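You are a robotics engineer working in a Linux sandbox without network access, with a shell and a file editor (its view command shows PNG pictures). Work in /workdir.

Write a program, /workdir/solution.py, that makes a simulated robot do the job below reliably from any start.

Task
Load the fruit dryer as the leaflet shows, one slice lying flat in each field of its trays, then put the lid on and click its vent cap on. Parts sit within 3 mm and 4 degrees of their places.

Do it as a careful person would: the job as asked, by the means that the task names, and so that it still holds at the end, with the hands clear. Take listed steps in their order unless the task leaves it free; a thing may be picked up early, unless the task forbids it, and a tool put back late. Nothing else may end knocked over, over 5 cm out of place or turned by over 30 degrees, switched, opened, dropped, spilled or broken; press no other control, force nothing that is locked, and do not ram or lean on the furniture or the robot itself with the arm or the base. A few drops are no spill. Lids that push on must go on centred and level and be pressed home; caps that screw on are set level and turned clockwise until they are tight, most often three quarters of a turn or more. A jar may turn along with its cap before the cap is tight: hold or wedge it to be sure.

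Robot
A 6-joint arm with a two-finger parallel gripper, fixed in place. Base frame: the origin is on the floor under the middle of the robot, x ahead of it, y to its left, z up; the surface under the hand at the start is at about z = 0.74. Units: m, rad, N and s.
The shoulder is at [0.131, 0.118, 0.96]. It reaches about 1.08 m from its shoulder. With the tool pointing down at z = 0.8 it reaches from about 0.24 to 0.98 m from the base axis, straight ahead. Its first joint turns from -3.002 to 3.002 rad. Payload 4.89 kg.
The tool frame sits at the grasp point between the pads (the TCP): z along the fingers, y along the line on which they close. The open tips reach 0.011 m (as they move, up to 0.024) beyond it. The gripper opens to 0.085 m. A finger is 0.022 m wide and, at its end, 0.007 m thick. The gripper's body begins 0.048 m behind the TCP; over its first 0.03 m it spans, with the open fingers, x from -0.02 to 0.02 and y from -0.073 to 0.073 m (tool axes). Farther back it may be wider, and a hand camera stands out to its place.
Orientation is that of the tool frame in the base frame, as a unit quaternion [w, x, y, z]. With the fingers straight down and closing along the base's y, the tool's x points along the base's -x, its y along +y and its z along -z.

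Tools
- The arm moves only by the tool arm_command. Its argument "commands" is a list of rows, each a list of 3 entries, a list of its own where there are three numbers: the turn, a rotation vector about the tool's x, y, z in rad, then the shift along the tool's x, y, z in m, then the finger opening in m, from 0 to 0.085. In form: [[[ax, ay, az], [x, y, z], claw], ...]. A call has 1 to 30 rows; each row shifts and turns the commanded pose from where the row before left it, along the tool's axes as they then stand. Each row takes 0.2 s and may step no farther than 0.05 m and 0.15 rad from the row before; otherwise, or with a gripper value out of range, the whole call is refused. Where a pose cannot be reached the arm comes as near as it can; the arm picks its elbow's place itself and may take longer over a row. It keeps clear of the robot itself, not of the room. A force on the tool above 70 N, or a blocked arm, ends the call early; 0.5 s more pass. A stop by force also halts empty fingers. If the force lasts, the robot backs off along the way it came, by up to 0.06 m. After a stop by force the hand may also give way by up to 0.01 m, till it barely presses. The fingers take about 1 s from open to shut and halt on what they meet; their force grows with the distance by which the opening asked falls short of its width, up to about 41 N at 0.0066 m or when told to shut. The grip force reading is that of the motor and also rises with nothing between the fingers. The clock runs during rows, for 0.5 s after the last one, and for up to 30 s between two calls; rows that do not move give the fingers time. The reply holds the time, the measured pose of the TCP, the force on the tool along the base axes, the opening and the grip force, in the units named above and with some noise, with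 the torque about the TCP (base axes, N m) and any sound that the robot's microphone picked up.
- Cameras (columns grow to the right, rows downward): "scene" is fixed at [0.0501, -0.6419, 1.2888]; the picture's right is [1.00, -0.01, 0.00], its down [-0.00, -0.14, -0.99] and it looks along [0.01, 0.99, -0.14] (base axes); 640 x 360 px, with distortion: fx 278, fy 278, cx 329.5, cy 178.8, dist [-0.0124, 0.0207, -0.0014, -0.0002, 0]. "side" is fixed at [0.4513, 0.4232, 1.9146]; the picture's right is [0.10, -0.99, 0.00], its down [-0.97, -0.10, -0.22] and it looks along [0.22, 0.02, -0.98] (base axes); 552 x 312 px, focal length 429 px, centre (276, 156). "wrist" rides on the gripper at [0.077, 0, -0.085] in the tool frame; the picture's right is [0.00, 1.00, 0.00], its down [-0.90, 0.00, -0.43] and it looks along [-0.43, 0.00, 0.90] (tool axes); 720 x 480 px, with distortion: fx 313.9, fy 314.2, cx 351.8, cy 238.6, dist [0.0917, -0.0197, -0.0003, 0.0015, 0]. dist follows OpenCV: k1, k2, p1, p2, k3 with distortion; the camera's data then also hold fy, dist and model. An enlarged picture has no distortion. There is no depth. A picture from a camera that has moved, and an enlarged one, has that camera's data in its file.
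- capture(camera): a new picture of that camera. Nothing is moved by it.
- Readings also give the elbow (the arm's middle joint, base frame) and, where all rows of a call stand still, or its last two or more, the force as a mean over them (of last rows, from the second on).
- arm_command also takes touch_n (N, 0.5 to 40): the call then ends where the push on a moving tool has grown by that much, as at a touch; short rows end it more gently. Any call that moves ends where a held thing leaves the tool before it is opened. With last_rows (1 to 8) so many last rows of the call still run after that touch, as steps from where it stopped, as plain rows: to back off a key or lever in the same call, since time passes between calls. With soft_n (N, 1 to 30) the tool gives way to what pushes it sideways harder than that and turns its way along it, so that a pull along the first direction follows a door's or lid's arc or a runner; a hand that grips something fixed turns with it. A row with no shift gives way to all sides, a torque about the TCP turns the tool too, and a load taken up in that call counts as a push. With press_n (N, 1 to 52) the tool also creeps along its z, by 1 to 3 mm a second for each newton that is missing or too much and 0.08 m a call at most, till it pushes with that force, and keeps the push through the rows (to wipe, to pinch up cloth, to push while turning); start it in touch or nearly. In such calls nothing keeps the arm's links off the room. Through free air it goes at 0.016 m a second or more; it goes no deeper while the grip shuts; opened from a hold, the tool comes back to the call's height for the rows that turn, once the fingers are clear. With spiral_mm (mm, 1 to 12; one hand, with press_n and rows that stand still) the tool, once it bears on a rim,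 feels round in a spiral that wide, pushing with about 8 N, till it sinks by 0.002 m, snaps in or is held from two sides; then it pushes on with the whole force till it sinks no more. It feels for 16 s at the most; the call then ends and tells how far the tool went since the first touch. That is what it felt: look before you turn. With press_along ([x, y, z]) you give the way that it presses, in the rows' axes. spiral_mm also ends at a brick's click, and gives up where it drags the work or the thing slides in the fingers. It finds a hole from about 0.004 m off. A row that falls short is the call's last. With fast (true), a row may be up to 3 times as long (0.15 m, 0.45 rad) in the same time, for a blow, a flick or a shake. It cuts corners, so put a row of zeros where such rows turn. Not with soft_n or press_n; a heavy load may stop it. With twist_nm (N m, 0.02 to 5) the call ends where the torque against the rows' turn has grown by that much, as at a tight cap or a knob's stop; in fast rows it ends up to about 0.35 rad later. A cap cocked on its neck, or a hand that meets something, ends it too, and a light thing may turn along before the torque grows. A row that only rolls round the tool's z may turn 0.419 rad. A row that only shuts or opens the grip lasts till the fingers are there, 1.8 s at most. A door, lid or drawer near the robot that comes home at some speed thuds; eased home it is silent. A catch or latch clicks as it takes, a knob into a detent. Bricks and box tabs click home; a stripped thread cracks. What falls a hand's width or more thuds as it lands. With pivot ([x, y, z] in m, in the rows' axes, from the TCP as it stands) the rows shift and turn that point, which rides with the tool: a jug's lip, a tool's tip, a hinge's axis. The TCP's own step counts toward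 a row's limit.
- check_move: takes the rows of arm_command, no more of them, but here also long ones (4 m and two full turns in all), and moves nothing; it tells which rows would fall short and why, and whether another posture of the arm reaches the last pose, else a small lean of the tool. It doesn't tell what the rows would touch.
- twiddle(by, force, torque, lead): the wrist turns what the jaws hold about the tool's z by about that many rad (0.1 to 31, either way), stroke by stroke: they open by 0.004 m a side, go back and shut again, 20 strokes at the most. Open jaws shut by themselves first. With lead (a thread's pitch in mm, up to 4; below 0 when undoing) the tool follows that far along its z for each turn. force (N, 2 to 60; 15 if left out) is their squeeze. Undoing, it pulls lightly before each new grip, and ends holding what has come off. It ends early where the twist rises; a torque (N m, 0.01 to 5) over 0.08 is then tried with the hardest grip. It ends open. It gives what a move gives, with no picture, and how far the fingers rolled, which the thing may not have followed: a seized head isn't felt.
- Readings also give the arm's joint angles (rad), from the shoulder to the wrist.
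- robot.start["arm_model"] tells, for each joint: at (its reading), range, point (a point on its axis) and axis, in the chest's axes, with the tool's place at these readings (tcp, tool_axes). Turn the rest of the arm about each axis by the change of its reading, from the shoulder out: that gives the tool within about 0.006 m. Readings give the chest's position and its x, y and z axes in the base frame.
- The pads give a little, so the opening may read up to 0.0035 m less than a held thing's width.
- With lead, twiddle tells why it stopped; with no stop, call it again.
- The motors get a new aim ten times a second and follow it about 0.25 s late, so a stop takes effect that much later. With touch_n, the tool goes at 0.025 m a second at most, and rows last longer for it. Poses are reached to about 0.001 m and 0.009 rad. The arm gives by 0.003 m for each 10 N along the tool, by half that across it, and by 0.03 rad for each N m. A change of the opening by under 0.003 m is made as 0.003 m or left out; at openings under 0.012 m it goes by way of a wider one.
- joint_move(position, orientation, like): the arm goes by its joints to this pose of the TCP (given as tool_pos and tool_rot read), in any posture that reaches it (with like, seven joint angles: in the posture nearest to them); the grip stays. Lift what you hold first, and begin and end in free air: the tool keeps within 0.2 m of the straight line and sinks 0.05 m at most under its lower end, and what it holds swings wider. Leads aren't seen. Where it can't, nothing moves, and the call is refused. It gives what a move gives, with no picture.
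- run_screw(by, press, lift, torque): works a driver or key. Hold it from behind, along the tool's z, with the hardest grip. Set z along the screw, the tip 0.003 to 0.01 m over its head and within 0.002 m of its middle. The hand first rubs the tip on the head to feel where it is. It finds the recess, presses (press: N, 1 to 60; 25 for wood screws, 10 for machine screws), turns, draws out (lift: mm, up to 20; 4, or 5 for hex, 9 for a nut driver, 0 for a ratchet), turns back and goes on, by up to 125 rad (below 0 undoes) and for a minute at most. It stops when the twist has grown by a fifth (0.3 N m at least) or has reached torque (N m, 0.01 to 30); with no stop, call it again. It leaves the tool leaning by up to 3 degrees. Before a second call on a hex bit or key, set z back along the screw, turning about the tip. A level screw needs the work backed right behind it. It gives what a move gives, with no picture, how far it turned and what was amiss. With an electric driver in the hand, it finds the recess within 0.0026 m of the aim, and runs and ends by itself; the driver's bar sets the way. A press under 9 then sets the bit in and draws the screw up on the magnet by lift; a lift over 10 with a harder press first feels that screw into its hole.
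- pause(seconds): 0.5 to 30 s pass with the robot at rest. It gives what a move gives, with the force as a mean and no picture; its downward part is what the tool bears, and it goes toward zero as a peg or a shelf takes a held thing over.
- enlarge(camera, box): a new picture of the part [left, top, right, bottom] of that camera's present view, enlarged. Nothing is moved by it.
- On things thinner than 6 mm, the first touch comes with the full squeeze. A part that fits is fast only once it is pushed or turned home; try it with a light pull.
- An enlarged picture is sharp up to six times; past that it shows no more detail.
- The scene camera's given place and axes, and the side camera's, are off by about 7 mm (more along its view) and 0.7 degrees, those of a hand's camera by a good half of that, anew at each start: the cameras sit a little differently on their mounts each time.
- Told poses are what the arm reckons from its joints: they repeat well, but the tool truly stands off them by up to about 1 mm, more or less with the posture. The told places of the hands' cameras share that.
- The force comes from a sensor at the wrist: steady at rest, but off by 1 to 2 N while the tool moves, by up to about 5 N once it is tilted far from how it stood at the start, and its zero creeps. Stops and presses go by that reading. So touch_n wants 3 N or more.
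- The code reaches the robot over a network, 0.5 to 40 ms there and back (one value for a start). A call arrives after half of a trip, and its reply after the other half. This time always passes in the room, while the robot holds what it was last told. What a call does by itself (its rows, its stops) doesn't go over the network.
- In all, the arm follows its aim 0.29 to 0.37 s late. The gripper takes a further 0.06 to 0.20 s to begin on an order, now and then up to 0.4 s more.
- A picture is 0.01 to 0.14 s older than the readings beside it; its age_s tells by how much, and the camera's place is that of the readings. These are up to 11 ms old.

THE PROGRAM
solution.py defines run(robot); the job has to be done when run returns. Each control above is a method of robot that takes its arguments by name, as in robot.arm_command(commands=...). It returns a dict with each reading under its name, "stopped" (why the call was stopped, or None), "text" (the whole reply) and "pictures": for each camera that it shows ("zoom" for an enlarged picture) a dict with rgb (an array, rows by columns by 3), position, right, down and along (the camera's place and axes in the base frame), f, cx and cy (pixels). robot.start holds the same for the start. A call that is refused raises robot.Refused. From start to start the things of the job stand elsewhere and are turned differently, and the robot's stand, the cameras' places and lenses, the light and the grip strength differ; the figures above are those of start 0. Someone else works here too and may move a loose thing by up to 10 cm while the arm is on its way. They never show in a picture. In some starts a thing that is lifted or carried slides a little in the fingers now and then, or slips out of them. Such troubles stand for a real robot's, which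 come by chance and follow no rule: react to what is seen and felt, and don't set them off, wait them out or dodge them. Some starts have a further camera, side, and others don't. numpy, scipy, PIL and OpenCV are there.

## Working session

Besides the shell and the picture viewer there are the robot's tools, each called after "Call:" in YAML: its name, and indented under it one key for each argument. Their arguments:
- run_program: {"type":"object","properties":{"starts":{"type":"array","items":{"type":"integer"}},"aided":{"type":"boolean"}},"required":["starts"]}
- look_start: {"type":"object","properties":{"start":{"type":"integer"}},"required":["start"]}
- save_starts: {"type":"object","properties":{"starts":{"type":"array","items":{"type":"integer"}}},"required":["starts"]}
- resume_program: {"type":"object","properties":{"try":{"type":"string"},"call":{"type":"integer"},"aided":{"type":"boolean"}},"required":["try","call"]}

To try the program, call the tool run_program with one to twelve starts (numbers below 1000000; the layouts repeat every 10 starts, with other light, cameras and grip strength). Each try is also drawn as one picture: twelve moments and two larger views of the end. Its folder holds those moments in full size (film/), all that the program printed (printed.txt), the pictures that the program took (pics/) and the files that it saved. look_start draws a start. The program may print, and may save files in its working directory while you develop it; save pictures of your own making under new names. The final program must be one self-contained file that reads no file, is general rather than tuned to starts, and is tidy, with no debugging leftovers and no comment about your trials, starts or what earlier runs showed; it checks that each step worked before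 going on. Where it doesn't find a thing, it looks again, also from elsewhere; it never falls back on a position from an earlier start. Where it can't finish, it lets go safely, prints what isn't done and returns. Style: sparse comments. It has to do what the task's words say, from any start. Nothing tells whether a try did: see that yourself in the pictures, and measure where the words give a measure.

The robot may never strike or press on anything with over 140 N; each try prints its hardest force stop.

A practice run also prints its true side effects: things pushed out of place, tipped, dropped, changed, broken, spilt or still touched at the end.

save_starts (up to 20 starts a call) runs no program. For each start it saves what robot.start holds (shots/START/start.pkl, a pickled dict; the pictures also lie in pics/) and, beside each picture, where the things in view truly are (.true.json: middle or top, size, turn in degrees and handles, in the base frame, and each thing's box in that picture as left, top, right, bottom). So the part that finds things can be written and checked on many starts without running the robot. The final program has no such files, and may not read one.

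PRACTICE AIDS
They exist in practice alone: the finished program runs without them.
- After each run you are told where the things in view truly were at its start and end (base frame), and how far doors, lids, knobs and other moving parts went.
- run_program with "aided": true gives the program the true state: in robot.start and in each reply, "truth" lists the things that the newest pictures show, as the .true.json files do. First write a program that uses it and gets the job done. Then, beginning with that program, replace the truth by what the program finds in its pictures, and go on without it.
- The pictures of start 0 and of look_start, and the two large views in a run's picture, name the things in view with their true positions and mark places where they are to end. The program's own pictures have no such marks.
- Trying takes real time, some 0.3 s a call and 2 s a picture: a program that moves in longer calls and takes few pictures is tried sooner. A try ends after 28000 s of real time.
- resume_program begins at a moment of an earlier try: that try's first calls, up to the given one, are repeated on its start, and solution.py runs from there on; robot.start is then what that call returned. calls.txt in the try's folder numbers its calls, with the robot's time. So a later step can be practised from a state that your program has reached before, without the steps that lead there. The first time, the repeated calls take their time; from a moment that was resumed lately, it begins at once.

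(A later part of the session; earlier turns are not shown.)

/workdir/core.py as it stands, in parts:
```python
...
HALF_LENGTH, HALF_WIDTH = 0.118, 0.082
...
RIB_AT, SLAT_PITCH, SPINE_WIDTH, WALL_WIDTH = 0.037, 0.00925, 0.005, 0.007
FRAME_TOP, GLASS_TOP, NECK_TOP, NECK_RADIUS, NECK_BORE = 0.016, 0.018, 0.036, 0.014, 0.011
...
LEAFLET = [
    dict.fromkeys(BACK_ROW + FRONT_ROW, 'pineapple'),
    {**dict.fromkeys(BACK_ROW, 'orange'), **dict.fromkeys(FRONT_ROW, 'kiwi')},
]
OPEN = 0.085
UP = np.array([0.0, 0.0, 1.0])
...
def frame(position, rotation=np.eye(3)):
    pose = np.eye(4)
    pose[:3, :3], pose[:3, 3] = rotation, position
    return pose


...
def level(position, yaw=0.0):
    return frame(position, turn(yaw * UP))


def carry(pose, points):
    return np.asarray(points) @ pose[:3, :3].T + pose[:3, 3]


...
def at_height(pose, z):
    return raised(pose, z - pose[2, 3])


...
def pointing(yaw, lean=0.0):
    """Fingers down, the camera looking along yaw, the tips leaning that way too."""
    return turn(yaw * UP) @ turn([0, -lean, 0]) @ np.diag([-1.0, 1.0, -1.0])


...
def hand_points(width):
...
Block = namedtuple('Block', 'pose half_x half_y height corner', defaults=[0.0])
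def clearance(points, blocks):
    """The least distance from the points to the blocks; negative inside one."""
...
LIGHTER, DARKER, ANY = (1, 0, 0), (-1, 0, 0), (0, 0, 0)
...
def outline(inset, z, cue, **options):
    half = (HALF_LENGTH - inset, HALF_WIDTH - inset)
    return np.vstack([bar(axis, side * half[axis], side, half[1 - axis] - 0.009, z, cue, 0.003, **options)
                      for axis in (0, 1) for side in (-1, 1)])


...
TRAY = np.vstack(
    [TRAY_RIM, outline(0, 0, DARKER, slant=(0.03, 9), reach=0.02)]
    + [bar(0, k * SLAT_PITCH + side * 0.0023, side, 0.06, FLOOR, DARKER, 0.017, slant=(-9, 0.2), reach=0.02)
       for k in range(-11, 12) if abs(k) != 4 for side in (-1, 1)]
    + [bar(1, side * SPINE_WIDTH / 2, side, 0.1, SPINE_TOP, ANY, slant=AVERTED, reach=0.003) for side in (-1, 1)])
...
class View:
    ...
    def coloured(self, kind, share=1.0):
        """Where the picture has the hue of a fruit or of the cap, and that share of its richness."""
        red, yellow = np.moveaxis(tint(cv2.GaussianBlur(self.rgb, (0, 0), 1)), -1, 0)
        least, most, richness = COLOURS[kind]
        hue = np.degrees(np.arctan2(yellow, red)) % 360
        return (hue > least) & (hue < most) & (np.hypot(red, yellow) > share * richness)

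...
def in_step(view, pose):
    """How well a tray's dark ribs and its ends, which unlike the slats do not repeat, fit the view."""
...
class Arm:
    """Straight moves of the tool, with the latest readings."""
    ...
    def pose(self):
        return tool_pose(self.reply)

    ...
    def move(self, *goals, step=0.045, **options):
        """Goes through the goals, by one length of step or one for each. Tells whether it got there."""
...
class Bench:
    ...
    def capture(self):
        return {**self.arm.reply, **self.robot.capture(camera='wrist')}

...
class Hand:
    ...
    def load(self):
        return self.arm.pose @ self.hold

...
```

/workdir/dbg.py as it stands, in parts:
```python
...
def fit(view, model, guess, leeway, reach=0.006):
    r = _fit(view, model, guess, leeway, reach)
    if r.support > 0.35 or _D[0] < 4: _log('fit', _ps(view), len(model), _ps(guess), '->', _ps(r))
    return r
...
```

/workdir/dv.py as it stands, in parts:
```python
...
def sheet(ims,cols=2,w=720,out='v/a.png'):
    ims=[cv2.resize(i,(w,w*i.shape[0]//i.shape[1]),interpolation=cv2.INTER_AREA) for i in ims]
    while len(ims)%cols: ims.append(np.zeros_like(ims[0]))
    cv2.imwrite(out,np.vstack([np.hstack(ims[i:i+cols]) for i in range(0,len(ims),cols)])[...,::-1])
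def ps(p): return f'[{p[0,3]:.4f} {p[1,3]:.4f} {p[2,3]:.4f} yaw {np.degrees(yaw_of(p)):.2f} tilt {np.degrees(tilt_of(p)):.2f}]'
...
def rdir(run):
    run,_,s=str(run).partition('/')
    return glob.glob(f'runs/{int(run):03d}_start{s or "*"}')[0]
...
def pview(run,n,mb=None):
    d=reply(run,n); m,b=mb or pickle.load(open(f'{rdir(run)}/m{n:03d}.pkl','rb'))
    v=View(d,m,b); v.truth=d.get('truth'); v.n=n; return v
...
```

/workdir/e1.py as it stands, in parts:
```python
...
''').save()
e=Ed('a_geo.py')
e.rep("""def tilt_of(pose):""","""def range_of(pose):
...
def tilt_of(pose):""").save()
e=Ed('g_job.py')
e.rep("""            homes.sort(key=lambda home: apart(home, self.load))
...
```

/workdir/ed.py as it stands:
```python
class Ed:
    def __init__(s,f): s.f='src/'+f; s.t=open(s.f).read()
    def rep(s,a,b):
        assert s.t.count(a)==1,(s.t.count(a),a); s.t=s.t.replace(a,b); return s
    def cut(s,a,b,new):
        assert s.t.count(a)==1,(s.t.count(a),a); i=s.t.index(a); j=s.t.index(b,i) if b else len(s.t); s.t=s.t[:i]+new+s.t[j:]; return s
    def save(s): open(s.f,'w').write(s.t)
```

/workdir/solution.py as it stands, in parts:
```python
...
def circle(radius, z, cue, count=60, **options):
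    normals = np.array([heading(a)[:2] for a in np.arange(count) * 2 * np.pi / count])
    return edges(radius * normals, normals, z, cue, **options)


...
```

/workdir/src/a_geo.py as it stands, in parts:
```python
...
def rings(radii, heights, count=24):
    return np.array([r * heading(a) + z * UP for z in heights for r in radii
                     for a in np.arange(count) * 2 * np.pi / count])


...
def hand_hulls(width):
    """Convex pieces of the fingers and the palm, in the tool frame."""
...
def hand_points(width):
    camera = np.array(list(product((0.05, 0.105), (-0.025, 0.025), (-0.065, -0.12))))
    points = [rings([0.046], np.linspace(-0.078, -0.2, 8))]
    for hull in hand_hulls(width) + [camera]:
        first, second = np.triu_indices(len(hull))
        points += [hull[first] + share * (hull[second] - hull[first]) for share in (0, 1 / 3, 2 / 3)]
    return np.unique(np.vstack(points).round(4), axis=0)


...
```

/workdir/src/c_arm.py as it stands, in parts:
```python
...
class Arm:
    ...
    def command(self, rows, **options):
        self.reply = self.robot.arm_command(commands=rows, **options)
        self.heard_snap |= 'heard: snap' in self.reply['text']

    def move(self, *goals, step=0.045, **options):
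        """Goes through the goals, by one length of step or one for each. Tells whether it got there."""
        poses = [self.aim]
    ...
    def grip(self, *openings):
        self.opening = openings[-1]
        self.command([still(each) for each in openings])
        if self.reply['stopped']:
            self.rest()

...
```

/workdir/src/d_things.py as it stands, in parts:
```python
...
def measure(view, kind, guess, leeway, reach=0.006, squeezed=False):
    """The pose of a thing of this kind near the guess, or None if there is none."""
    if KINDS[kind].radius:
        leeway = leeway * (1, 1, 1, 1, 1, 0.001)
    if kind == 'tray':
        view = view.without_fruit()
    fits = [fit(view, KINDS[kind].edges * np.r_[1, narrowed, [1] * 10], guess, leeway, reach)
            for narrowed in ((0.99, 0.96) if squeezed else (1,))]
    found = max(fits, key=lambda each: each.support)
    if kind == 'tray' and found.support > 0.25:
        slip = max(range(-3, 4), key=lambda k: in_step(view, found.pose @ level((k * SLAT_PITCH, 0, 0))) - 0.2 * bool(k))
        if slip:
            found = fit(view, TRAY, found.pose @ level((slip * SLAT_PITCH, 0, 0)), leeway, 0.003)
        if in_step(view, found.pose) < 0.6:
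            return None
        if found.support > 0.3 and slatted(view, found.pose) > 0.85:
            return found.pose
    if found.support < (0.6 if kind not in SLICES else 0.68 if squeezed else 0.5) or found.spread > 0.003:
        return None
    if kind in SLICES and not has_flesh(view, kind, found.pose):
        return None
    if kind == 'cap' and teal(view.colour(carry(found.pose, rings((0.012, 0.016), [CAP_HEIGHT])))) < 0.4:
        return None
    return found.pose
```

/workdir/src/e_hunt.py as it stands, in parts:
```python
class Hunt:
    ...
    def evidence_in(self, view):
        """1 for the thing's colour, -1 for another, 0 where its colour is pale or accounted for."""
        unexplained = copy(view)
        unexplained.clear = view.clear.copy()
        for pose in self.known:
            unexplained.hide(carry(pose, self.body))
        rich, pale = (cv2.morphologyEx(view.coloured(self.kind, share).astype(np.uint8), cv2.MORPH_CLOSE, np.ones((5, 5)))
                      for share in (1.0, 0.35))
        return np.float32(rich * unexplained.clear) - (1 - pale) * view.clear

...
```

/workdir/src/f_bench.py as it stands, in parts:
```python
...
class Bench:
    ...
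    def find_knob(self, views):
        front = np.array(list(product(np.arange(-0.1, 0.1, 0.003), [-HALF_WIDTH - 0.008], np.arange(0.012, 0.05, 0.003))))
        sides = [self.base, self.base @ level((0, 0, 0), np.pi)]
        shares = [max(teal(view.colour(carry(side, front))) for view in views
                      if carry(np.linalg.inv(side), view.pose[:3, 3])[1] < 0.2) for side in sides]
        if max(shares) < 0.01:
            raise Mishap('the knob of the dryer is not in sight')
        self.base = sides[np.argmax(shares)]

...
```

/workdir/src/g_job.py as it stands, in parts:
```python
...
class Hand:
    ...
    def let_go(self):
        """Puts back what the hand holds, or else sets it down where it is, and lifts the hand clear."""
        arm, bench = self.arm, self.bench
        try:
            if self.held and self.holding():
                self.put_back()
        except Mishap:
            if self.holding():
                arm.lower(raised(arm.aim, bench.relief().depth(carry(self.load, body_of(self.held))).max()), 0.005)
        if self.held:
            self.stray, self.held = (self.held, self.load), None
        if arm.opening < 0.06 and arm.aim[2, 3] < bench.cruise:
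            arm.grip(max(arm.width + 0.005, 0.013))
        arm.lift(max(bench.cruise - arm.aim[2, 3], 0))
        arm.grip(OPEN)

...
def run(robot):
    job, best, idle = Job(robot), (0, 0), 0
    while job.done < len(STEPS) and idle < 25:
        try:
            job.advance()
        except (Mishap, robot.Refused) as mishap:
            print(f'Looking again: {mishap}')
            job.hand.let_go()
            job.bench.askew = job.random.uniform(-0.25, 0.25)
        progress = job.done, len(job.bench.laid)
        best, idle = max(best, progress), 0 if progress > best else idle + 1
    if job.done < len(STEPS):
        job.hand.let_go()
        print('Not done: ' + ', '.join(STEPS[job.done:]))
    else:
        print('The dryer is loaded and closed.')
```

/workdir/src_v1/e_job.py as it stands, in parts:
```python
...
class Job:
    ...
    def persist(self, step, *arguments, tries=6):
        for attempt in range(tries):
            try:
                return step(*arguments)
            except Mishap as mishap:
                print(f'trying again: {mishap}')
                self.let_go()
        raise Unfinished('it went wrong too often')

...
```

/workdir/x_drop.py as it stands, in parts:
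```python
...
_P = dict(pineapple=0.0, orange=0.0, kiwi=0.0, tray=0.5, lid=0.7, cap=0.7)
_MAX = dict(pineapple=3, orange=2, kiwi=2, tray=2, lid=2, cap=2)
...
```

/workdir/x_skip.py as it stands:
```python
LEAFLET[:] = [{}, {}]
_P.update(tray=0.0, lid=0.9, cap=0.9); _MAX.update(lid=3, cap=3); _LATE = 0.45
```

```bash
cd /workdir; grep -n -B22 "fingers met something above the cap" runs/023_start7/log.txt | grep -v "fit " | cut -c1-230 | head -90; grep -n "follow_stack\|calibrate" runs/023_start7/log.txt | tail -3; grep -n "fit V.* 5[0-9][0-9] " runs/023_start7/log.txt | tail -2
```

```text
626-    HUNT cap [54, 55, 56, 57] [0.6982 0.6179 0.7398 y-60.2 t3.1] 1.4019358927395278 marks [[0.0, 0.84, 0.82, 0.88], [0.0, 0.9, 0.93, 0.94]] truth  cpu 4
627-  < find_stray = [0.6982 0.6179 0.7398 y-60.2 t3.1]
628-  > lies_free  cap [0.6982 0.6179 0.7398 y-60.2 t3.1]
629-  < lies_free = True
630-> view_stack 
631-  #160 t322.9 n7 [0.788, 0.4594, 1.039] F [-0.1, 0.3, 0.1] w 0.0853 0.1
632-  #161 PIC 58
633-  > follow_stack  V58
635-  < follow_stack = True
636-< view_stack = V58
637-> close_vent  V58
639-  > put_cap 
640-    > next_loose  cap
641-    < next_loose = [0.6982 0.6179 0.7398 y-60.2 t0.0]
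642-    > take  cap [0.6982 0.6179 0.7398 y-60.2 t0.0] ((0.7245 0.0000) (0.4627 0.0000) (0.9863 0.0000))
643-      #162 t326.7 n15 [0.6973, 0.6191, 0.8141] F [0.1, -0.3, 1.0] w 0.0564 0.0
644-      #163 PIC 59
646-        #164 t329.2 n14 [0.6967, 0.6182, 0.7844] F [0.1, 0.0, 2.6] w 0.0564 0.1 stopped in row 9: the force on the tool changed by as much as was asked; the commanded pose now lies on the ro
647-      < lower  [0.6969 0.6187 0.7641 y116.5 t174.3] 0.0000 = 0.0203
648:    ! take Mishap('the fingers met something above the cap')
649:  ! put_cap Mishap('the fingers met something above the cap')
650:! close_vent Mishap('the fingers met something above the cap')
--
666-    HUNT cap [60, 61, 62, 63] [0.6979 0.6184 0.7405 y-73.8 t3.1] 1.389390185603193 marks [[0.0, 0.84, 0.85, 0.88], [0.0, 0.92, 0.97, 0.96]] truth  cpu 4
667-  < find_stray = [0.6979 0.6184 0.7405 y-73.8 t3.1]
668-  > lies_free  cap [0.6979 0.6184 0.7405 y-73.8 t3.1]
669-  < lies_free = True
670-> view_stack 
671-  #177 t358.7 n7 [0.7889, 0.4596, 1.0394] F [0.1, 0.1, 0.7] w 0.0853 0.0
672-  #178 PIC 64
673-  > follow_stack  V64
675-  < follow_stack = True
676-< view_stack = V64
677-> close_vent  V64
679-  > put_cap 
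680-    > next_loose  cap
681-    < next_loose = [0.6979 0.6184 0.7405 y-73.8 t0.0]
682-    > take  cap [0.6979 0.6184 0.7405 y-73.8 t0.0] ((0.7251 0.0000) (0.4633 0.0000) (0.9869 0.0000))
683-      #179 t362.6 n15 [0.6973, 0.6188, 0.8145] F [0.1, -0.2, 0.5] w 0.0564 0.0
684-      #180 PIC 65
686-        #181 t365.1 n14 [0.6971, 0.6194, 0.7845] F [0.2, -0.3, 1.4] w 0.0564 0.0 stopped in row 10: the force on the tool changed by as much as was asked; the commanded pose now lies on the r
687-      < lower  [0.6970 0.6190 0.7643 y116.5 t174.3] 0.0000 = 0.0202
688:    ! take Mishap('the fingers met something above the cap')
689:  ! put_cap Mishap('the fingers met something above the cap')
690:! close_vent Mishap('the fingers met something above the cap')
--
706-    HUNT cap [66, 67, 68, 69] [0.6982 0.6177 0.7404 y46.8 t3.4] 1.2289791450423038 marks [[-0.02, 0.84, 0.85, 0.88], [-0.57, 0.93, 0.95, 0.93]] truth  cpu 4
707-  < find_stray = [0.6982 0.6177 0.7404 y46.8 t3.4]
708-  > lies_free  cap [0.6982 0.6177 0.7404 y46.8 t3.4]
709-  < lies_free = True
710-> view_stack 
711-  #194 t393.7 n7 [0.7876, 0.4572, 1.0397] F [-0.3, 0.1, 0.4] w 0.0853 0.0
712-  #195 PIC 70
713-  > follow_stack  V70
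715-  < follow_stack = True
716-< view_stack = V70
717-> close_vent  V70
719-  > put_cap 
720-    > next_loose  cap
721-    < next_loose = [0.6982 0.6177 0.7404 y46.8 t0.0]
722-    > take  cap [0.6982 0.6177 0.7404 y46.8 t0.0] ((0.7243 0.0000) (0.4625 0.0000) (0.9861 0.0000))
723-      #196 t397.8 n16 [0.6984, 0.6186, 0.8143] F [0.2, 0.1, 0.5] w 0.0564 0.0
724-      #197 PIC 71
726-        #198 t400.2 n14 [0.6969, 0.6192, 0.7845] F [0.4, -0.2, 1.8] w 0.0564 0.1 stopped in row 10: the force on the tool changed by as much as was asked; the commanded pose now lies on the r
727-      < lower  [0.6972 0.6188 0.7640 y101.5 t174.3] 0.0000 = 0.0205
728:    ! take Mishap('the fingers met something above the cap')
729:  ! put_cap Mishap('the fingers met something above the cap')
730:! close_vent Mishap('the fingers met something above the cap')
982:  < follow_stack = True
995:  > follow_stack  V105
997:  < follow_stack = True
```

```bash
cd /workdir; for r in 023_start7 023_start12 022_start0; do echo $r; grep -A0 -B1 "! take Mishap('the fingers met something above the cap" runs/$r/log.txt | grep lower | cut -c1-120;  grep -B4 "! take Mishap('the fingers met something above the cap" runs/$r/log.txt | grep PIC; done
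cat > t37.py <<'E'
from dv import *
for run,hn,ns in (('23/7','h054',(59,65,71)),('23/12','h090',(95,101,107))):
    h=pickle.load(open(f'{rdir(run)}/{hn}.pkl','rb')); B=[Block(*x) for x in h['blocks'][1]]
    lid=B[1]; print(run,ps(lid.pose),lid.height)
    for n in ns:
        v=pview(run,n); T=v.tool
        for z in (0.7844,):
            P=at_height(T,z)
            rim=carry(lid.pose,outline(0,FRAME_TOP,ANY)[:,:3])
            L=carry(np.linalg.inv(P),rim); d=np.hypot(L[:,0],L[:,1]); o=np.argsort(d)[:1]
            L=L[(abs(L[:,0])<0.06)&(abs(L[:,1])<0.11)]
            print(n,ps(T),'edge pts',L[::5].round(3).tolist(),'clr',clearance(carry(P,hand_points(0.056)),B[:3]))
E
python t37.py
```

```text
023_start7
      < lower  [0.6969 0.6187 0.7641 y116.5 t174.3] 0.0000 = 0.0203
      < lower  [0.6970 0.6190 0.7643 y116.5 t174.3] 0.0000 = 0.0202
      < lower  [0.6972 0.6188 0.7640 y101.5 t174.3] 0.0000 = 0.0205
      #163 PIC 59
      #180 PIC 65
      #197 PIC 71
023_start12
      < lower  [0.6519 0.5799 0.7648 y176.5 t168.5] 0.0000 = 0.0133
      < lower  [0.6518 0.5799 0.7644 y176.5 t168.5] 0.0000 = 0.0135
      < lower  [0.6519 0.5799 0.7647 y176.5 t168.5] 0.0000 = 0.0126
      #267 PIC 95
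      #283 PIC 101
      #299 PIC 107
022_start0
      < lower  [0.6736 0.6034 0.7640 y24.4 t137.0] 0.0000 = 0.0481
      < lower  [0.6727 0.6028 0.7623 y24.4 t131.3] 0.0000 = 0.0491
      < lower  [0.6727 0.6030 0.7624 y24.4 t131.3] 0.0000 = 0.0385
      < lower  [0.6727 0.6027 0.7624 y24.4 t131.3] 0.0000 = 0.0385
      #513 PIC 175
      #544 PIC 185
      #561 PIC 191
      #578 PIC 197
23/7 [0.7668 0.4553 0.8544 yaw -92.21 tilt 0.00] 0.018
59 [0.6973 0.6191 0.8141 yaw 116.43 tilt 174.30] edge pts [[-0.047, -0.018, -0.082], [-0.055, -0.005, -0.081], [-0.054, -0.032, -0.081]] clr 0.0052097190945477045
65 [0.6973 0.6188 0.8145 yaw 116.61 tilt 174.31] edge pts [[-0.047, -0.019, -0.082], [-0.054, -0.005, -0.081], [-0.053, -0.032, -0.081]] clr 0.005196126636726306
71 [0.6984 0.6186 0.8143 yaw 101.46 tilt 174.22] edge pts [[-0.05, -0.008, -0.081], [-0.054, 0.006, -0.081], [-0.057, 0.021, -0.081], [-0.06, -0.02, -0.08]] clr 0.004955989342291951
23/12 [0.7706 0.4563 0.8542 yaw -88.91 tilt 0.00] 0.018
95 [0.6529 0.5799 0.8146 yaw 176.55 tilt 168.75] edge pts [[-0.059, -0.004, -0.076], [-0.052, -0.026, -0.077], [-0.053, -0.041, -0.077], [-0.054, -0.056, -0.077], [-0.055, -0.071, -0.076], [-0.056, -0.087, -0.076], [-0.057, -0.102, -0.076]] clr 0.0061420950623012616
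101 [0.6527 0.5801 0.8134 yaw 176.92 tilt 168.51] edge pts [[-0.059, -0.005, -0.075], [-0.052, -0.027, -0.077], [-0.053, -0.042, -0.077], [-0.054, -0.057, -0.076], [-0.055, -0.072, -0.076], [-0.056, -0.087, -0.076], [-0.057, -0.102, -0.075]] clr 0.006686087974918252
107 [0.6523 0.5796 0.8141 yaw 176.67 tilt 168.39] edge pts [[-0.06, -0.004, -0.075], [-0.053, -0.026, -0.077], [-0.054, -0.041, -0.076], [-0.055, -0.056, -0.076], [-0.056, -0.071, -0.076], [-0.057, -0.086, -0.076], [-0.058, -0.102, -0.075]] clr 0.007228831371030978
```

```bash
cd /workdir; ls runs/023_start7/film | head -30; python - <<'E'
import cv2,numpy as np
a=cv2.imread('start0/pics/000_scene.png'); print(a.shape)
import json; print(json.load(open('start0/pics/000_scene.json')))
E
```

```text
00_0s.png
01_28s.png
02_55s.png
03_82s.png
04_106s.png
05_136s.png
06_212s.png
07_274s.png
08_346s.png
09_435s.png
10_538s.png
11_640s.png
(360, 640, 3)
{'position': [0.0501, -0.6419, 1.2888], 'right': [1.0, -0.0087, 0.0], 'down': [-0.0012, -0.1396, -0.9902], 'along': [0.0086, 0.9902, -0.1396], 'f': 278.0, 'cx': 329.5, 'cy': 178.8, 'fy': 278.0, 'dist': [-0.0124, 0.0207, -0.0014, -0.0002, 0], 'model': 'radial', 'age_s': 0.117}
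```

View /workdir/start0/pics/000_scene.png

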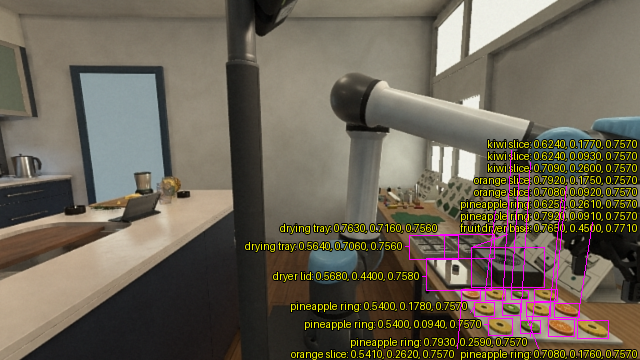

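```bash
cd /workdir; python - <<'E'
from dv import *
fs=['runs/023_start7/film/08_346s.png','runs/023_start7/film/09_435s.png','runs/023_start7/film/10_538s.png','runs/023_start7/film/07_274s.png']
ims=[cv2.imread(f)[...,::-1] for f in fs]; print(ims[0].shape)
sheet(ims,2,800)
E
```

```text
(400, 640, 3)
```

View /workdir/v/a.png

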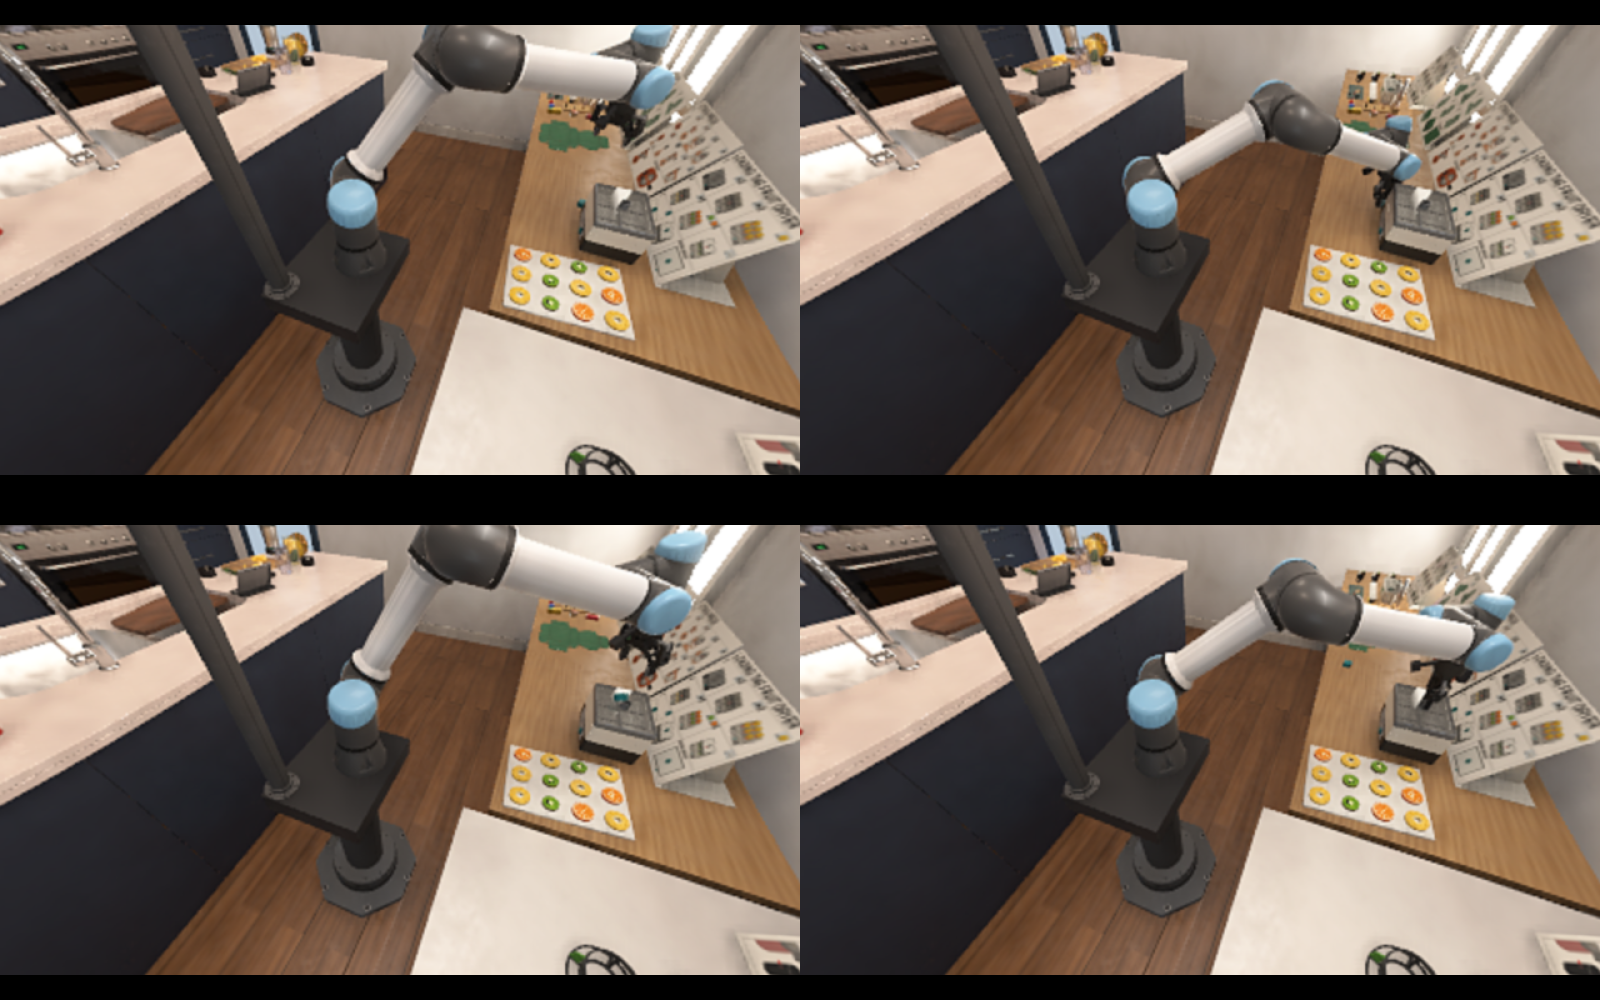

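```bash
cd /workdir; cp solution.py keep_solution.py; cat core.py > solution.py; cat >> solution.py <<'E'

def run(robot):
    import pickle
    arm = Arm(robot)
    out = []
    for yaw in (0, np.pi/2):
        arm.move(frame((0.4, -0.25, 1.15), pointing(yaw)))
        cam = robot.capture(camera='scene')['pictures']['scene']
        l = np.array([cam['right'], cam['down'], cam['along']]) @ (arm.pose[:3, 3] + 0.1 * UP - cam['position'])
        u, v = l[:2] / l[2] * cam['f'] + (cam['cx'], cam['cy'])
        r = robot.enlarge(camera='scene', box=[int(u - 110), int(v - 110), int(min(u + 110, 639)), int(v + 110)])
        out.append((arm.pose, r['pictures']['zoom']))
    pickle.dump(out, open('z.pkl', 'wb'))
E
```

```text
(no output)
```

Call:
run_program:
  starts: [0]

```text
start 0: the program ran to its end; ended at 6 s after 6 calls; force stops 0; side effects: none; picture: runs/024_start0/film.png
truly, at the start (base frame, m): fruit dryer base middle [0.765, 0.45, 0.771], turned -95.0 degrees; drying tray middle [0.564, 0.706, 0.756], turned -89.0 degrees; pineapple ring middle [0.793, 0.259, 0.757], turned -91.0 degrees; pineapple ring middle [0.708, 0.176, 0.757], turned -24.0 degrees; pineapple ring middle [0.54, 0.094, 0.757], turned 43.0 degrees; pineapple ring middle [0.792, 0.091, 0.757], turned 110.0 degrees; pineapple ring middle [0.625, 0.261, 0.757], turned 177.0 degrees; pineapple ring middle [0.54, 0.178, 0.757], turned -116.0 degrees; drying tray middle [0.763, 0.716, 0.756], turned -89.0 degrees; orange slice middle [0.708, 0.092, 0.757], turned -91.0 degrees; orange slice middle [0.541, 0.262, 0.757], turned -24.0 degrees; orange slice middle [0.792, 0.175, 0.757], turned 43.0 degrees; kiwi slice middle [0.709, 0.26, 0.757], turned 110.0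 degrees; kiwi slice middle [0.624, 0.093, 0.757], turned 177.0 degrees; kiwi slice middle [0.624, 0.177, 0.757], turned -116.0 degrees; dryer lid middle [0.568, 0.44, 0.758], turned -90.0 degrees
truly, at the end (base frame, m): fruit dryer base middle [0.765, 0.45, 0.771], turned -95.0 degrees; drying tray middle [0.564, 0.706, 0.756], turned -89.0 degrees; pineapple ring middle [0.793, 0.259, 0.757], turned -91.0 degrees; pineapple ring middle [0.708, 0.176, 0.757], turned -24.0 degrees; pineapple ring middle [0.54, 0.094, 0.757], turned 43.0 degrees; pineapple ring middle [0.792, 0.091, 0.757], turned 110.0 degrees; pineapple ring middle [0.625, 0.261, 0.757], turned 177.0 degrees; pineapple ring middle [0.54, 0.178, 0.757], turned -116.0 degrees; drying tray middle [0.763, 0.716, 0.756], turned -89.0 degrees; orange slice middle [0.708, 0.092, 0.757], turned -91.0 degrees; orange slice middle [0.541, 0.262, 0.757], turned -24.0 degrees; orange slice middle [0.792, 0.175, 0.757], turned 43.0 degrees; kiwi slice middle [0.709, 0.26, 0.757], turned 110.0 degrees; kiwi slice middle [0.624, 0.093, 0.757], turned 177.0 degrees; kiwi slice middle [0.624, 0.177, 0.757], turned -116.0 degrees; dryer lid middle [0.568, 0.44, 0.758], turned -90.0 degrees
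```

```bash
cd /workdir; cp keep_solution.py solution.py; cat > t38.py <<'E'
from dv import *
ims=[]
for T,p in pickle.load(open('runs/024_start0/z.pkl','rb')):
    im=np.clip((p['rgb']/255.)**0.55*255,0,255).astype(np.uint8).copy(); k=800/im.shape[1]; im=cv2.resize(im,None,fx=k,fy=k)
    A=np.array([p['right'],p['down'],p['along']])
    def pr(P):
        l=(carry(T,P)-p['position'])@A.T; return (l[:,:2]/l[:,2:]*p['f']+(p['cx'],p['cy']))*k
    for u in pr(hand_points(0.085)): cv2.circle(im,tuple(u.astype(int)),1,(255,0,0),-1)
    for x in np.arange(-0.1,0.11,0.02):
      for z in np.arange(-0.2,0.01,0.02):
        P=np.array([[x,0,z]]) if len(ims)==0 else np.array([[0,x,z]])
        cv2.circle(im,tuple(pr(P)[0].astype(int)),2,(0,255,0),-1)
    ims.append(im)
sheet(ims,2,800)
E
python t38.py
```

```text
(no output)
```

View /workdir/v/a.png

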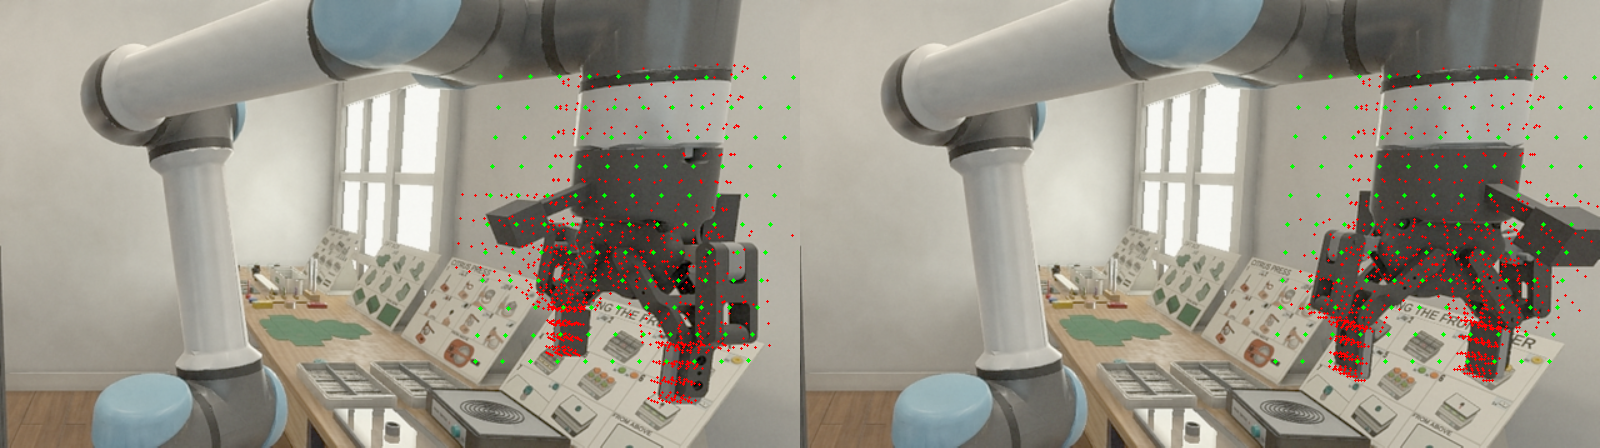

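```bash
cd /workdir; python - <<'E'
from ed import Ed
e=Ed('a_geo.py')
e.rep("""    camera = np.array(list(product((0.05, 0.105), (-0.025, 0.025), (-0.065, -0.12))))
    points = [rings([0.046], np.linspace(-0.078, -0.2, 8))]
    for hull in hand_hulls(width) + [camera]:
""","""    camera = np.array(list(product((0.05, 0.105), (-0.025, 0.025), (-0.065, -0.12))))
    box = np.array(list(product((-0.04, -0.07), (-0.025, 0.025), (-0.078, -0.125))))
    points = [rings([0.046], np.linspace(-0.078, -0.2, 8))]
    for hull in hand_hulls(width) + [camera, box]:
""")
e.save()
E
python build.py dbg.py x_drop.py x_skip.py; awk 'length>120{print FILENAME": "FNR": "length}' src/*.py
```

```text
src/d_things.py: 43: 121
src/e_hunt.py: 38: 122
src/f_bench.py: 133: 122
```

```bash
cd /workdir; python - <<'E'
from ed import Ed
e=Ed('c_arm.py')
e.rep("""        self.reply = self.robot.arm_command(commands=rows, **options)
        self.heard_snap""","""        try:
            self.reply = self.robot.arm_command(commands=rows, **options)
        except self.robot.Refused as refusal:
            self.reply = {**self.reply, 'stopped': f'refused, {refusal}', 'text': ''}
        self.heard_snap""")
e.save()
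e=Ed('g_job.py')
e.rep("arm.grip(max(arm.width + 0.005, 0.013))","arm.grip(np.clip(arm.width + 0.005, 0.013, OPEN))")
e.rep("except (Mishap, robot.Refused) as mishap:","except Mishap as mishap:")
e.save()
e=Ed('d_things.py')
e.rep("""        slip = max(range(-3, 4), key=lambda k: in_step(view, found.pose @ level((k * SLAT_PITCH, 0, 0))) - 0.2 * bool(k))
        if slip:
            found = fit(view, TRAY, found.pose @ level((slip * SLAT_PITCH, 0, 0)), leeway, 0.003)
""","""        slip = max(SLAT_PITCH * np.arange(-3, 4),
                   key=lambda slip: in_step(view, found.pose @ level((slip, 0, 0))) - 0.2 * bool(slip))
        if slip:
            found = fit(view, TRAY, found.pose @ level((slip, 0, 0)), leeway, 0.003)
""")
e.save()
e=Ed('e_hunt.py')
e.rep("""        rich, pale = (cv2.morphologyEx(view.coloured(self.kind, share).astype(np.uint8), cv2.MORPH_CLOSE, np.ones((5, 5)))
""","""        rich, pale = (cv2.morphologyEx(np.uint8(view.coloured(self.kind, share)), cv2.MORPH_CLOSE, np.ones((5, 5)))
""")
e.save()
e=Ed('f_bench.py')
e.rep("""        front = np.array(list(product(np.arange(-0.1, 0.1, 0.003), [-HALF_WIDTH - 0.008], np.arange(0.012, 0.05, 0.003))))
""","""        front = list(product(np.arange(-0.1, 0.1, 0.003), [-HALF_WIDTH - 0.008], np.arange(0.012, 0.05, 0.003)))
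""")
e.save()
E
cat > x_skip.py <<'E'
LEAFLET[:] = [{}, {}]
_P.update(tray=0.0, lid=0.3, cap=0.95); _MAX.update(lid=1, cap=4); _LATE = 0.45
E
python build.py dbg.py x_drop.py x_skip.py; awk 'length>120{print FILENAME": "FNR": "length}' src/*.py
```

```text
(no output)
```

Call:
run_program:
  starts: [6,7,12,13,15]
  aided: true

```text
start 6: the program ran to its end; ended at 434 s after 220 calls; force stops 0; side effects: none; picture: runs/025_start6/film.png
truly, at the start (base frame, m): fruit dryer base middle [0.775, 0.456, 0.771], turned -89.0 degrees; drying tray middle [0.566, 0.722, 0.756], turned -89.0 degrees; pineapple ring middle [0.815, 0.261, 0.757], turned -90.0 degrees; pineapple ring middle [0.73, 0.178, 0.757], turned -23.0 degrees; pineapple ring middle [0.562, 0.096, 0.757], turned 44.0 degrees; pineapple ring middle [0.814, 0.093, 0.757], turned 111.0 degrees; pineapple ring middle [0.647, 0.263, 0.757], turned 178.0 degrees; pineapple ring middle [0.562, 0.18, 0.757], turned -115.0 degrees; drying tray middle [0.774, 0.714, 0.756], turned -89.0 degrees; orange slice middle [0.73, 0.094, 0.757], turned -90.0 degrees; orange slice middle [0.563, 0.264, 0.757], turned -23.0 degrees; orange slice middle [0.814, 0.177, 0.757], turned 44.0 degrees; kiwi slice middle [0.731, 0.262, 0.757], turned 111.0 degrees; kiwi slice middle [0.646, 0.095, 0.757], turned 178.0 degrees; kiwi slice middle [0.646, 0.179, 0.757], turned -115.0 degrees; dryer lid middle [0.579, 0.448, 0.758], turned -93.0 degrees
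truly, at the end (base frame, m): fruit dryer base middle [0.775, 0.456, 0.771], turned -89.0 degrees; drying tray middle [0.78, 0.456, 0.814], turned -89.0 degrees; pineapple ring middle [0.815, 0.261, 0.757], turned -90.0 degrees; pineapple ring middle [0.73, 0.178, 0.757], turned -23.0 degrees; pineapple ring middle [0.562, 0.096, 0.757], turned 44.0 degrees; pineapple ring middle [0.814, 0.093, 0.757], turned 111.0 degrees; pineapple ring middle [0.647, 0.263, 0.757], turned 178.0 degrees; pineapple ring middle [0.562, 0.18, 0.757], turned -115.0 degrees; drying tray middle [0.78, 0.456, 0.842], turned -89.0 degrees; orange slice middle [0.73, 0.094, 0.757], turned -90.0 degrees; orange slice middle [0.563, 0.264, 0.757], turned -23.0 degrees; orange slice middle [0.814, 0.177, 0.757], turned 44.0 degrees; kiwi slice middle [0.731, 0.262, 0.757], turned 111.0 degrees; kiwi slice middle [0.646, 0.095, 0.757], turned 178.0 degrees; kiwi slice middle [0.646, 0.179, 0.757], turned -115.0 degrees; dryer lid middle [0.78, 0.456, 0.872], turned -89.0 degrees
Looking again: the lid does not lie in the fingers as it should
Looking again: the cap does not lie in the fingers as it should
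Looking again: the cap does not lie in the fingers as it should
Looking again: the cap does not lie in the fingers as it should
Looking again: the cap does not lie in the fingers as it should
The dryer is loaded and closed.
calls {'pic': 79, 'call': 220} real 787 cpu 68

start 7: the program ran to its end; ended at 775 s after 346 calls; force stops 0; side effects: none; picture: runs/025_start7/film.png
truly, at the start (base frame, m): fruit dryer base middle [0.763, 0.455, 0.771], turned -92.0 degrees; drying tray middle [0.558, 0.717, 0.756], turned -93.0 degrees; pineapple ring middle [0.762, 0.255, 0.757], turned -87.0 degrees; pineapple ring middle [0.683, 0.167, 0.757], turned -20.0 degrees; pineapple ring middle [0.52, 0.073, 0.757], turned 47.0 degrees; pineapple ring middle [0.772, 0.088, 0.757], turned 114.0 degrees; pineapple ring middle [0.594, 0.246, 0.757], turned -179.0 degrees; pineapple ring middle [0.515, 0.157, 0.757], turned -112.0 degrees; drying tray middle [0.775, 0.72, 0.756], turned -89.0 degrees; orange slice middle [0.688, 0.083, 0.757], turned -87.0 degrees; orange slice middle [0.511, 0.241, 0.757], turned -20.0 degrees; orange slice middle [0.767, 0.172, 0.757], turned 47.0 degrees; kiwi slice middle [0.678, 0.251, 0.757], turned 114.0 degrees; kiwi slice middle [0.604, 0.078, 0.757], turned -179.0 degrees; kiwi slice middle [0.599, 0.162, 0.757], turned -112.0 degrees; dryer lid middle [0.566, 0.454, 0.758], turned -91.0 degrees
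truly, at the end (base frame, m): fruit dryer base middle [0.762, 0.454, 0.771], turned -92.0 degrees; drying tray middle [0.767, 0.453, 0.814], turned -92.0 degrees; pineapple ring middle [0.762, 0.255, 0.757], turned -87.0 degrees; pineapple ring middle [0.683, 0.167, 0.757], turned -20.0 degrees; pineapple ring middle [0.52, 0.073, 0.757], turned 47.0 degrees; pineapple ring middle [0.772, 0.088, 0.757], turned 114.0 degrees; pineapple ring middle [0.594, 0.246, 0.757], turned -179.0 degrees; pineapple ring middle [0.515, 0.157, 0.757], turned -112.0 degrees; drying tray middle [0.768, 0.453, 0.842], turned -92.0 degrees; orange slice middle [0.688, 0.083, 0.757], turned -87.0 degrees; orange slice middle [0.511, 0.241, 0.757], turned -20.0 degrees; orange slice middle [0.767, 0.172, 0.757], turned 47.0 degrees; kiwi slice middle [0.678, 0.251, 0.757], turned 114.0 degrees; kiwi slice middle [0.604, 0.078, 0.757], turned -179.0 degrees; kiwi slice middle [0.599, 0.162, 0.757], turned -112.0 degrees; dryer lid middle [0.768, 0.452, 0.872], turned -92.0 degrees
Looking again: the tray does not lie in the fingers as it should
Looking again: the lid does not lie in the fingers as it should
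Looking again: the cap does not lie in the fingers as it should
Looking again: the cap does not lie in the fingers as it should
Looking again: the cap does not lie in the fingers as it should
Looking again: the cap does not lie in the fingers as it should
The dryer is loaded and closed.
calls {'pic': 115, 'call': 346} real 1222 cpu 134

start 12: the program ran to its end; ended at 186 s after 99 calls; force stops 0; side effects: none; picture: runs/025_start12/film.png
truly, at the start (base frame, m): fruit dryer base middle [0.765, 0.456, 0.771], turned -89.0 degrees; drying tray middle [0.565, 0.708, 0.756], turned -95.0 degrees; pineapple ring middle [0.797, 0.253, 0.757], turned -87.0 degrees; pineapple ring middle [0.718, 0.164, 0.757], turned -20.0 degrees; pineapple ring middle [0.556, 0.071, 0.757], turned 47.0 degrees; pineapple ring middle [0.807, 0.086, 0.757], turned 114.0 degrees; pineapple ring middle [0.629, 0.243, 0.757], turned -179.0 degrees; pineapple ring middle [0.55, 0.154, 0.757], turned -112.0 degrees; drying tray middle [0.782, 0.719, 0.756], turned -87.0 degrees; orange slice middle [0.723, 0.081, 0.757], turned -87.0 degrees; orange slice middle [0.545, 0.238, 0.757], turned -20.0 degrees; orange slice middle [0.802, 0.169, 0.757], turned 47.0 degrees; kiwi slice middle [0.713, 0.248, 0.757], turned 114.0 degrees; kiwi slice middle [0.639, 0.076, 0.757], turned -179.0 degrees; kiwi slice middle [0.634, 0.159, 0.757], turned -112.0 degrees; dryer lid middle [0.568, 0.44, 0.758], turned -90.0 degrees
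truly, at the end (base frame, m): fruit dryer base middle [0.765, 0.456, 0.771], turned -89.0 degrees; drying tray middle [0.77, 0.457, 0.814], turned -89.0 degrees; pineapple ring middle [0.797, 0.253, 0.757], turned -87.0 degrees; pineapple ring middle [0.718, 0.164, 0.757], turned -20.0 degrees; pineapple ring middle [0.556, 0.071, 0.757], turned 47.0 degrees; pineapple ring middle [0.807, 0.086, 0.757], turned 114.0 degrees; pineapple ring middle [0.629, 0.243, 0.757], turned -179.0 degrees; pineapple ring middle [0.55, 0.154, 0.757], turned -112.0 degrees; drying tray middle [0.77, 0.457, 0.842], turned -89.0 degrees; orange slice middle [0.723, 0.081, 0.757], turned -87.0 degrees; orange slice middle [0.545, 0.238, 0.757], turned -20.0 degrees; orange slice middle [0.802, 0.169, 0.757], turned 47.0 degrees; kiwi slice middle [0.713, 0.248, 0.757], turned 114.0 degrees; kiwi slice middle [0.639, 0.076, 0.757], turned -179.0 degrees; kiwi slice middle [0.634, 0.159, 0.757], turned -112.0 degrees; dryer lid middle [0.77, 0.458, 0.872], turned -89.0 degrees
The dryer is loaded and closed.
calls {'pic': 35, 'call': 99} real 377 cpu 22

start 13: the program ran to its end; ended at 870 s after 406 calls; force stops 1, the hardest at 70 N; side effects: none; picture: runs/025_start13/film.png
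truly, at the start (base frame, m): fruit dryer base middle [0.76, 0.44, 0.771], turned -90.0 degrees; drying tray middle [0.584, 0.721, 0.756], turned -91.0 degrees; pineapple ring middle [0.76, 0.258, 0.757], turned -90.0 degrees; pineapple ring middle [0.676, 0.174, 0.757], turned -23.0 degrees; pineapple ring middle [0.508, 0.091, 0.757], turned 44.0 degrees; pineapple ring middle [0.76, 0.09, 0.757], turned 111.0 degrees; pineapple ring middle [0.592, 0.258, 0.757], turned 178.0 degrees; pineapple ring middle [0.508, 0.175, 0.757], turned -115.0 degrees; drying tray middle [0.778, 0.713, 0.756], turned -84.0 degrees; orange slice middle [0.676, 0.09, 0.757], turned -90.0 degrees; orange slice middle [0.508, 0.259, 0.757], turned -23.0 degrees; orange slice middle [0.76, 0.174, 0.757], turned 44.0 degrees; kiwi slice middle [0.676, 0.258, 0.757], turned 111.0 degrees; kiwi slice middle [0.592, 0.09, 0.757], turned 178.0 degrees; kiwi slice middle [0.592, 0.174, 0.757], turned -115.0 degrees; dryer lid middle [0.57, 0.441, 0.758], turned -89.0 degrees
truly, at the end (base frame, m): fruit dryer base middle [0.76, 0.439, 0.771], turned -90.0 degrees; drying tray middle [0.765, 0.434, 0.817], turned -90.0 degrees; pineapple ring middle [0.76, 0.258, 0.757], turned -90.0 degrees; pineapple ring middle [0.676, 0.174, 0.757], turned -23.0 degrees; pineapple ring middle [0.508, 0.091, 0.757], turned 44.0 degrees; pineapple ring middle [0.76, 0.09, 0.757], turned 111.0 degrees; pineapple ring middle [0.592, 0.258, 0.757], turned 178.0 degrees; pineapple ring middle [0.508, 0.175, 0.757], turned -115.0 degrees; drying tray middle [0.766, 0.433, 0.845], turned -90.0 degrees; orange slice middle [0.676, 0.09, 0.757], turned -90.0 degrees; orange slice middle [0.508, 0.259,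 0.757], turned -23.0 degrees; orange slice middle [0.76, 0.174, 0.757], turned 44.0 degrees; kiwi slice middle [0.676, 0.258, 0.757], turned 111.0 degrees; kiwi slice middle [0.592, 0.09, 0.757], turned 178.0 degrees; kiwi slice middle [0.592, 0.174, 0.757], turned -115.0 degrees; dryer lid middle [0.766, 0.432, 0.874], turned -90.0 degrees
Looking again: the cap does not lie in the fingers as it should
Looking again: the cap does not lie in the fingers as it should
Looking again: the cap is not where it was
Looking again: the cap does not lie in the fingers as it should
Looking again: a move was cut short: out of reach
Looking again: a move was cut short: out of reach
Looking again: a move was cut short: out of reach
Looking again: a move was cut short: out of reach
Looking again: a move was cut short: out of reach
Looking again: a move was cut short: out of reach
Looking again: a move was cut short: out of reach
Looking again: a move was cut short: out of reach
Looking again: a move was cut short: out of reach
Looking again: a move was cut short: out of reach
Looking again: the fingers missed the cap
Looking again: the fingers missed the cap
Looking again: a move was cut short: stopped in row 28: the force on the tool passed its limit at 70 N (the readings are from after the stop); the commanded pose is now the measured one
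Looking again: a move was cut short: out of reach
Looking again: the fingers met something above the cap
Looking again: a move was cut short: out of reach
Looking again: the fingers met something above the cap
Looking again: a move was cut short: out of reach
Not done: put the cap on, click the cap home
calls {'pic': 145, 'call': 406} real 1329 cpu 207

start 15: the program ran to its end; ended at 743 s after 339 calls; force stops 0; side effects: none; picture: runs/025_start15/film.png
truly, at the start (base frame, m): fruit dryer base middle [0.769, 0.424, 0.771], turned -89.0 degrees; drying tray middle [0.571, 0.698, 0.756], turned -91.0 degrees; pineapple ring middle [0.791, 0.241, 0.757], turned -90.0 degrees; pineapple ring middle [0.707, 0.157, 0.757], turned -23.0 degrees; pineapple ring middle [0.539, 0.073, 0.757], turned 44.0 degrees; pineapple ring middle [0.791, 0.073, 0.757], turned 111.0 degrees; pineapple ring middle [0.623, 0.241, 0.757], turned 178.0 degrees; pineapple ring middle [0.539, 0.157, 0.757], turned -115.0 degrees; drying tray middle [0.77, 0.707, 0.756], turned -92.0 degrees; orange slice middle [0.707, 0.073, 0.757], turned -90.0 degrees; orange slice middle [0.539, 0.241, 0.757], turned -23.0 degrees; orange slice middle [0.791, 0.157, 0.757], turned 44.0 degrees; kiwi slice middle [0.707, 0.241, 0.757], turned 111.0 degrees; kiwi slice middle [0.623, 0.073, 0.757], turned 178.0 degrees; kiwi slice middle [0.623, 0.157, 0.757], turned -115.0 degrees; dryer lid middle [0.575, 0.436, 0.758], turned -86.0 degrees
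truly, at the end (base frame, m): fruit dryer base middle [0.769, 0.424, 0.771], turned -89.0 degrees; drying tray middle [0.774, 0.424, 0.814], turned -89.0 degrees; pineapple ring middle [0.791, 0.241, 0.757], turned -90.0 degrees; pineapple ring middle [0.707, 0.157, 0.757], turned -23.0 degrees; pineapple ring middle [0.539, 0.073, 0.757], turned 44.0 degrees; pineapple ring middle [0.791, 0.073, 0.757], turned 111.0 degrees; pineapple ring middle [0.623, 0.241, 0.757], turned 178.0 degrees; pineapple ring middle [0.539, 0.157, 0.757], turned -115.0 degrees; drying tray middle [0.774, 0.424, 0.842], turned -89.0 degrees; orange slice middle [0.707, 0.073, 0.757], turned -90.0 degrees; orange slice middle [0.539, 0.241, 0.757], turned -23.0 degrees; orange slice middle [0.791, 0.157, 0.757], turned 44.0 degrees; kiwi slice middle [0.707, 0.241, 0.757], turned 111.0 degrees; kiwi slice middle [0.623, 0.073, 0.757], turned 178.0 degrees; kiwi slice middle [0.623, 0.157, 0.757], turned -115.0 degrees; dryer lid middle [0.774, 0.424, 0.872], turned -89.0 degrees
Looking again: the cap is not where it was
Looking again: the cap does not lie in the fingers as it should
Looking again: a move was cut short: out of reach
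Looking again: the cap is hard to reach
Looking again: a move was cut short: out of reach
Looking again: the cap is hard to reach
Looking again: a move was cut short: out of reach
Looking again: the cap is hard to reach
Looking again: a move was cut short: out of reach
Looking again: the cap is hard to reach
Looking again: a move was cut short: out of reach
Looking again: the cap is hard to reach
Looking again: a move was cut short: out of reach
Looking again: the cap is hard to reach
Looking again: a move was cut short: out of reach
Looking again: the cap is hard to reach
Looking again: a move was cut short: out of reach
Looking again: the cap is hard to reach
Looking again: the cap does not lie in the fingers as it should
Looking again: the cap does not lie in the fingers as it should
Not done: put the cap on, click the cap home
calls {'pic': 120, 'call': 339} real 1160 cpu 210
```

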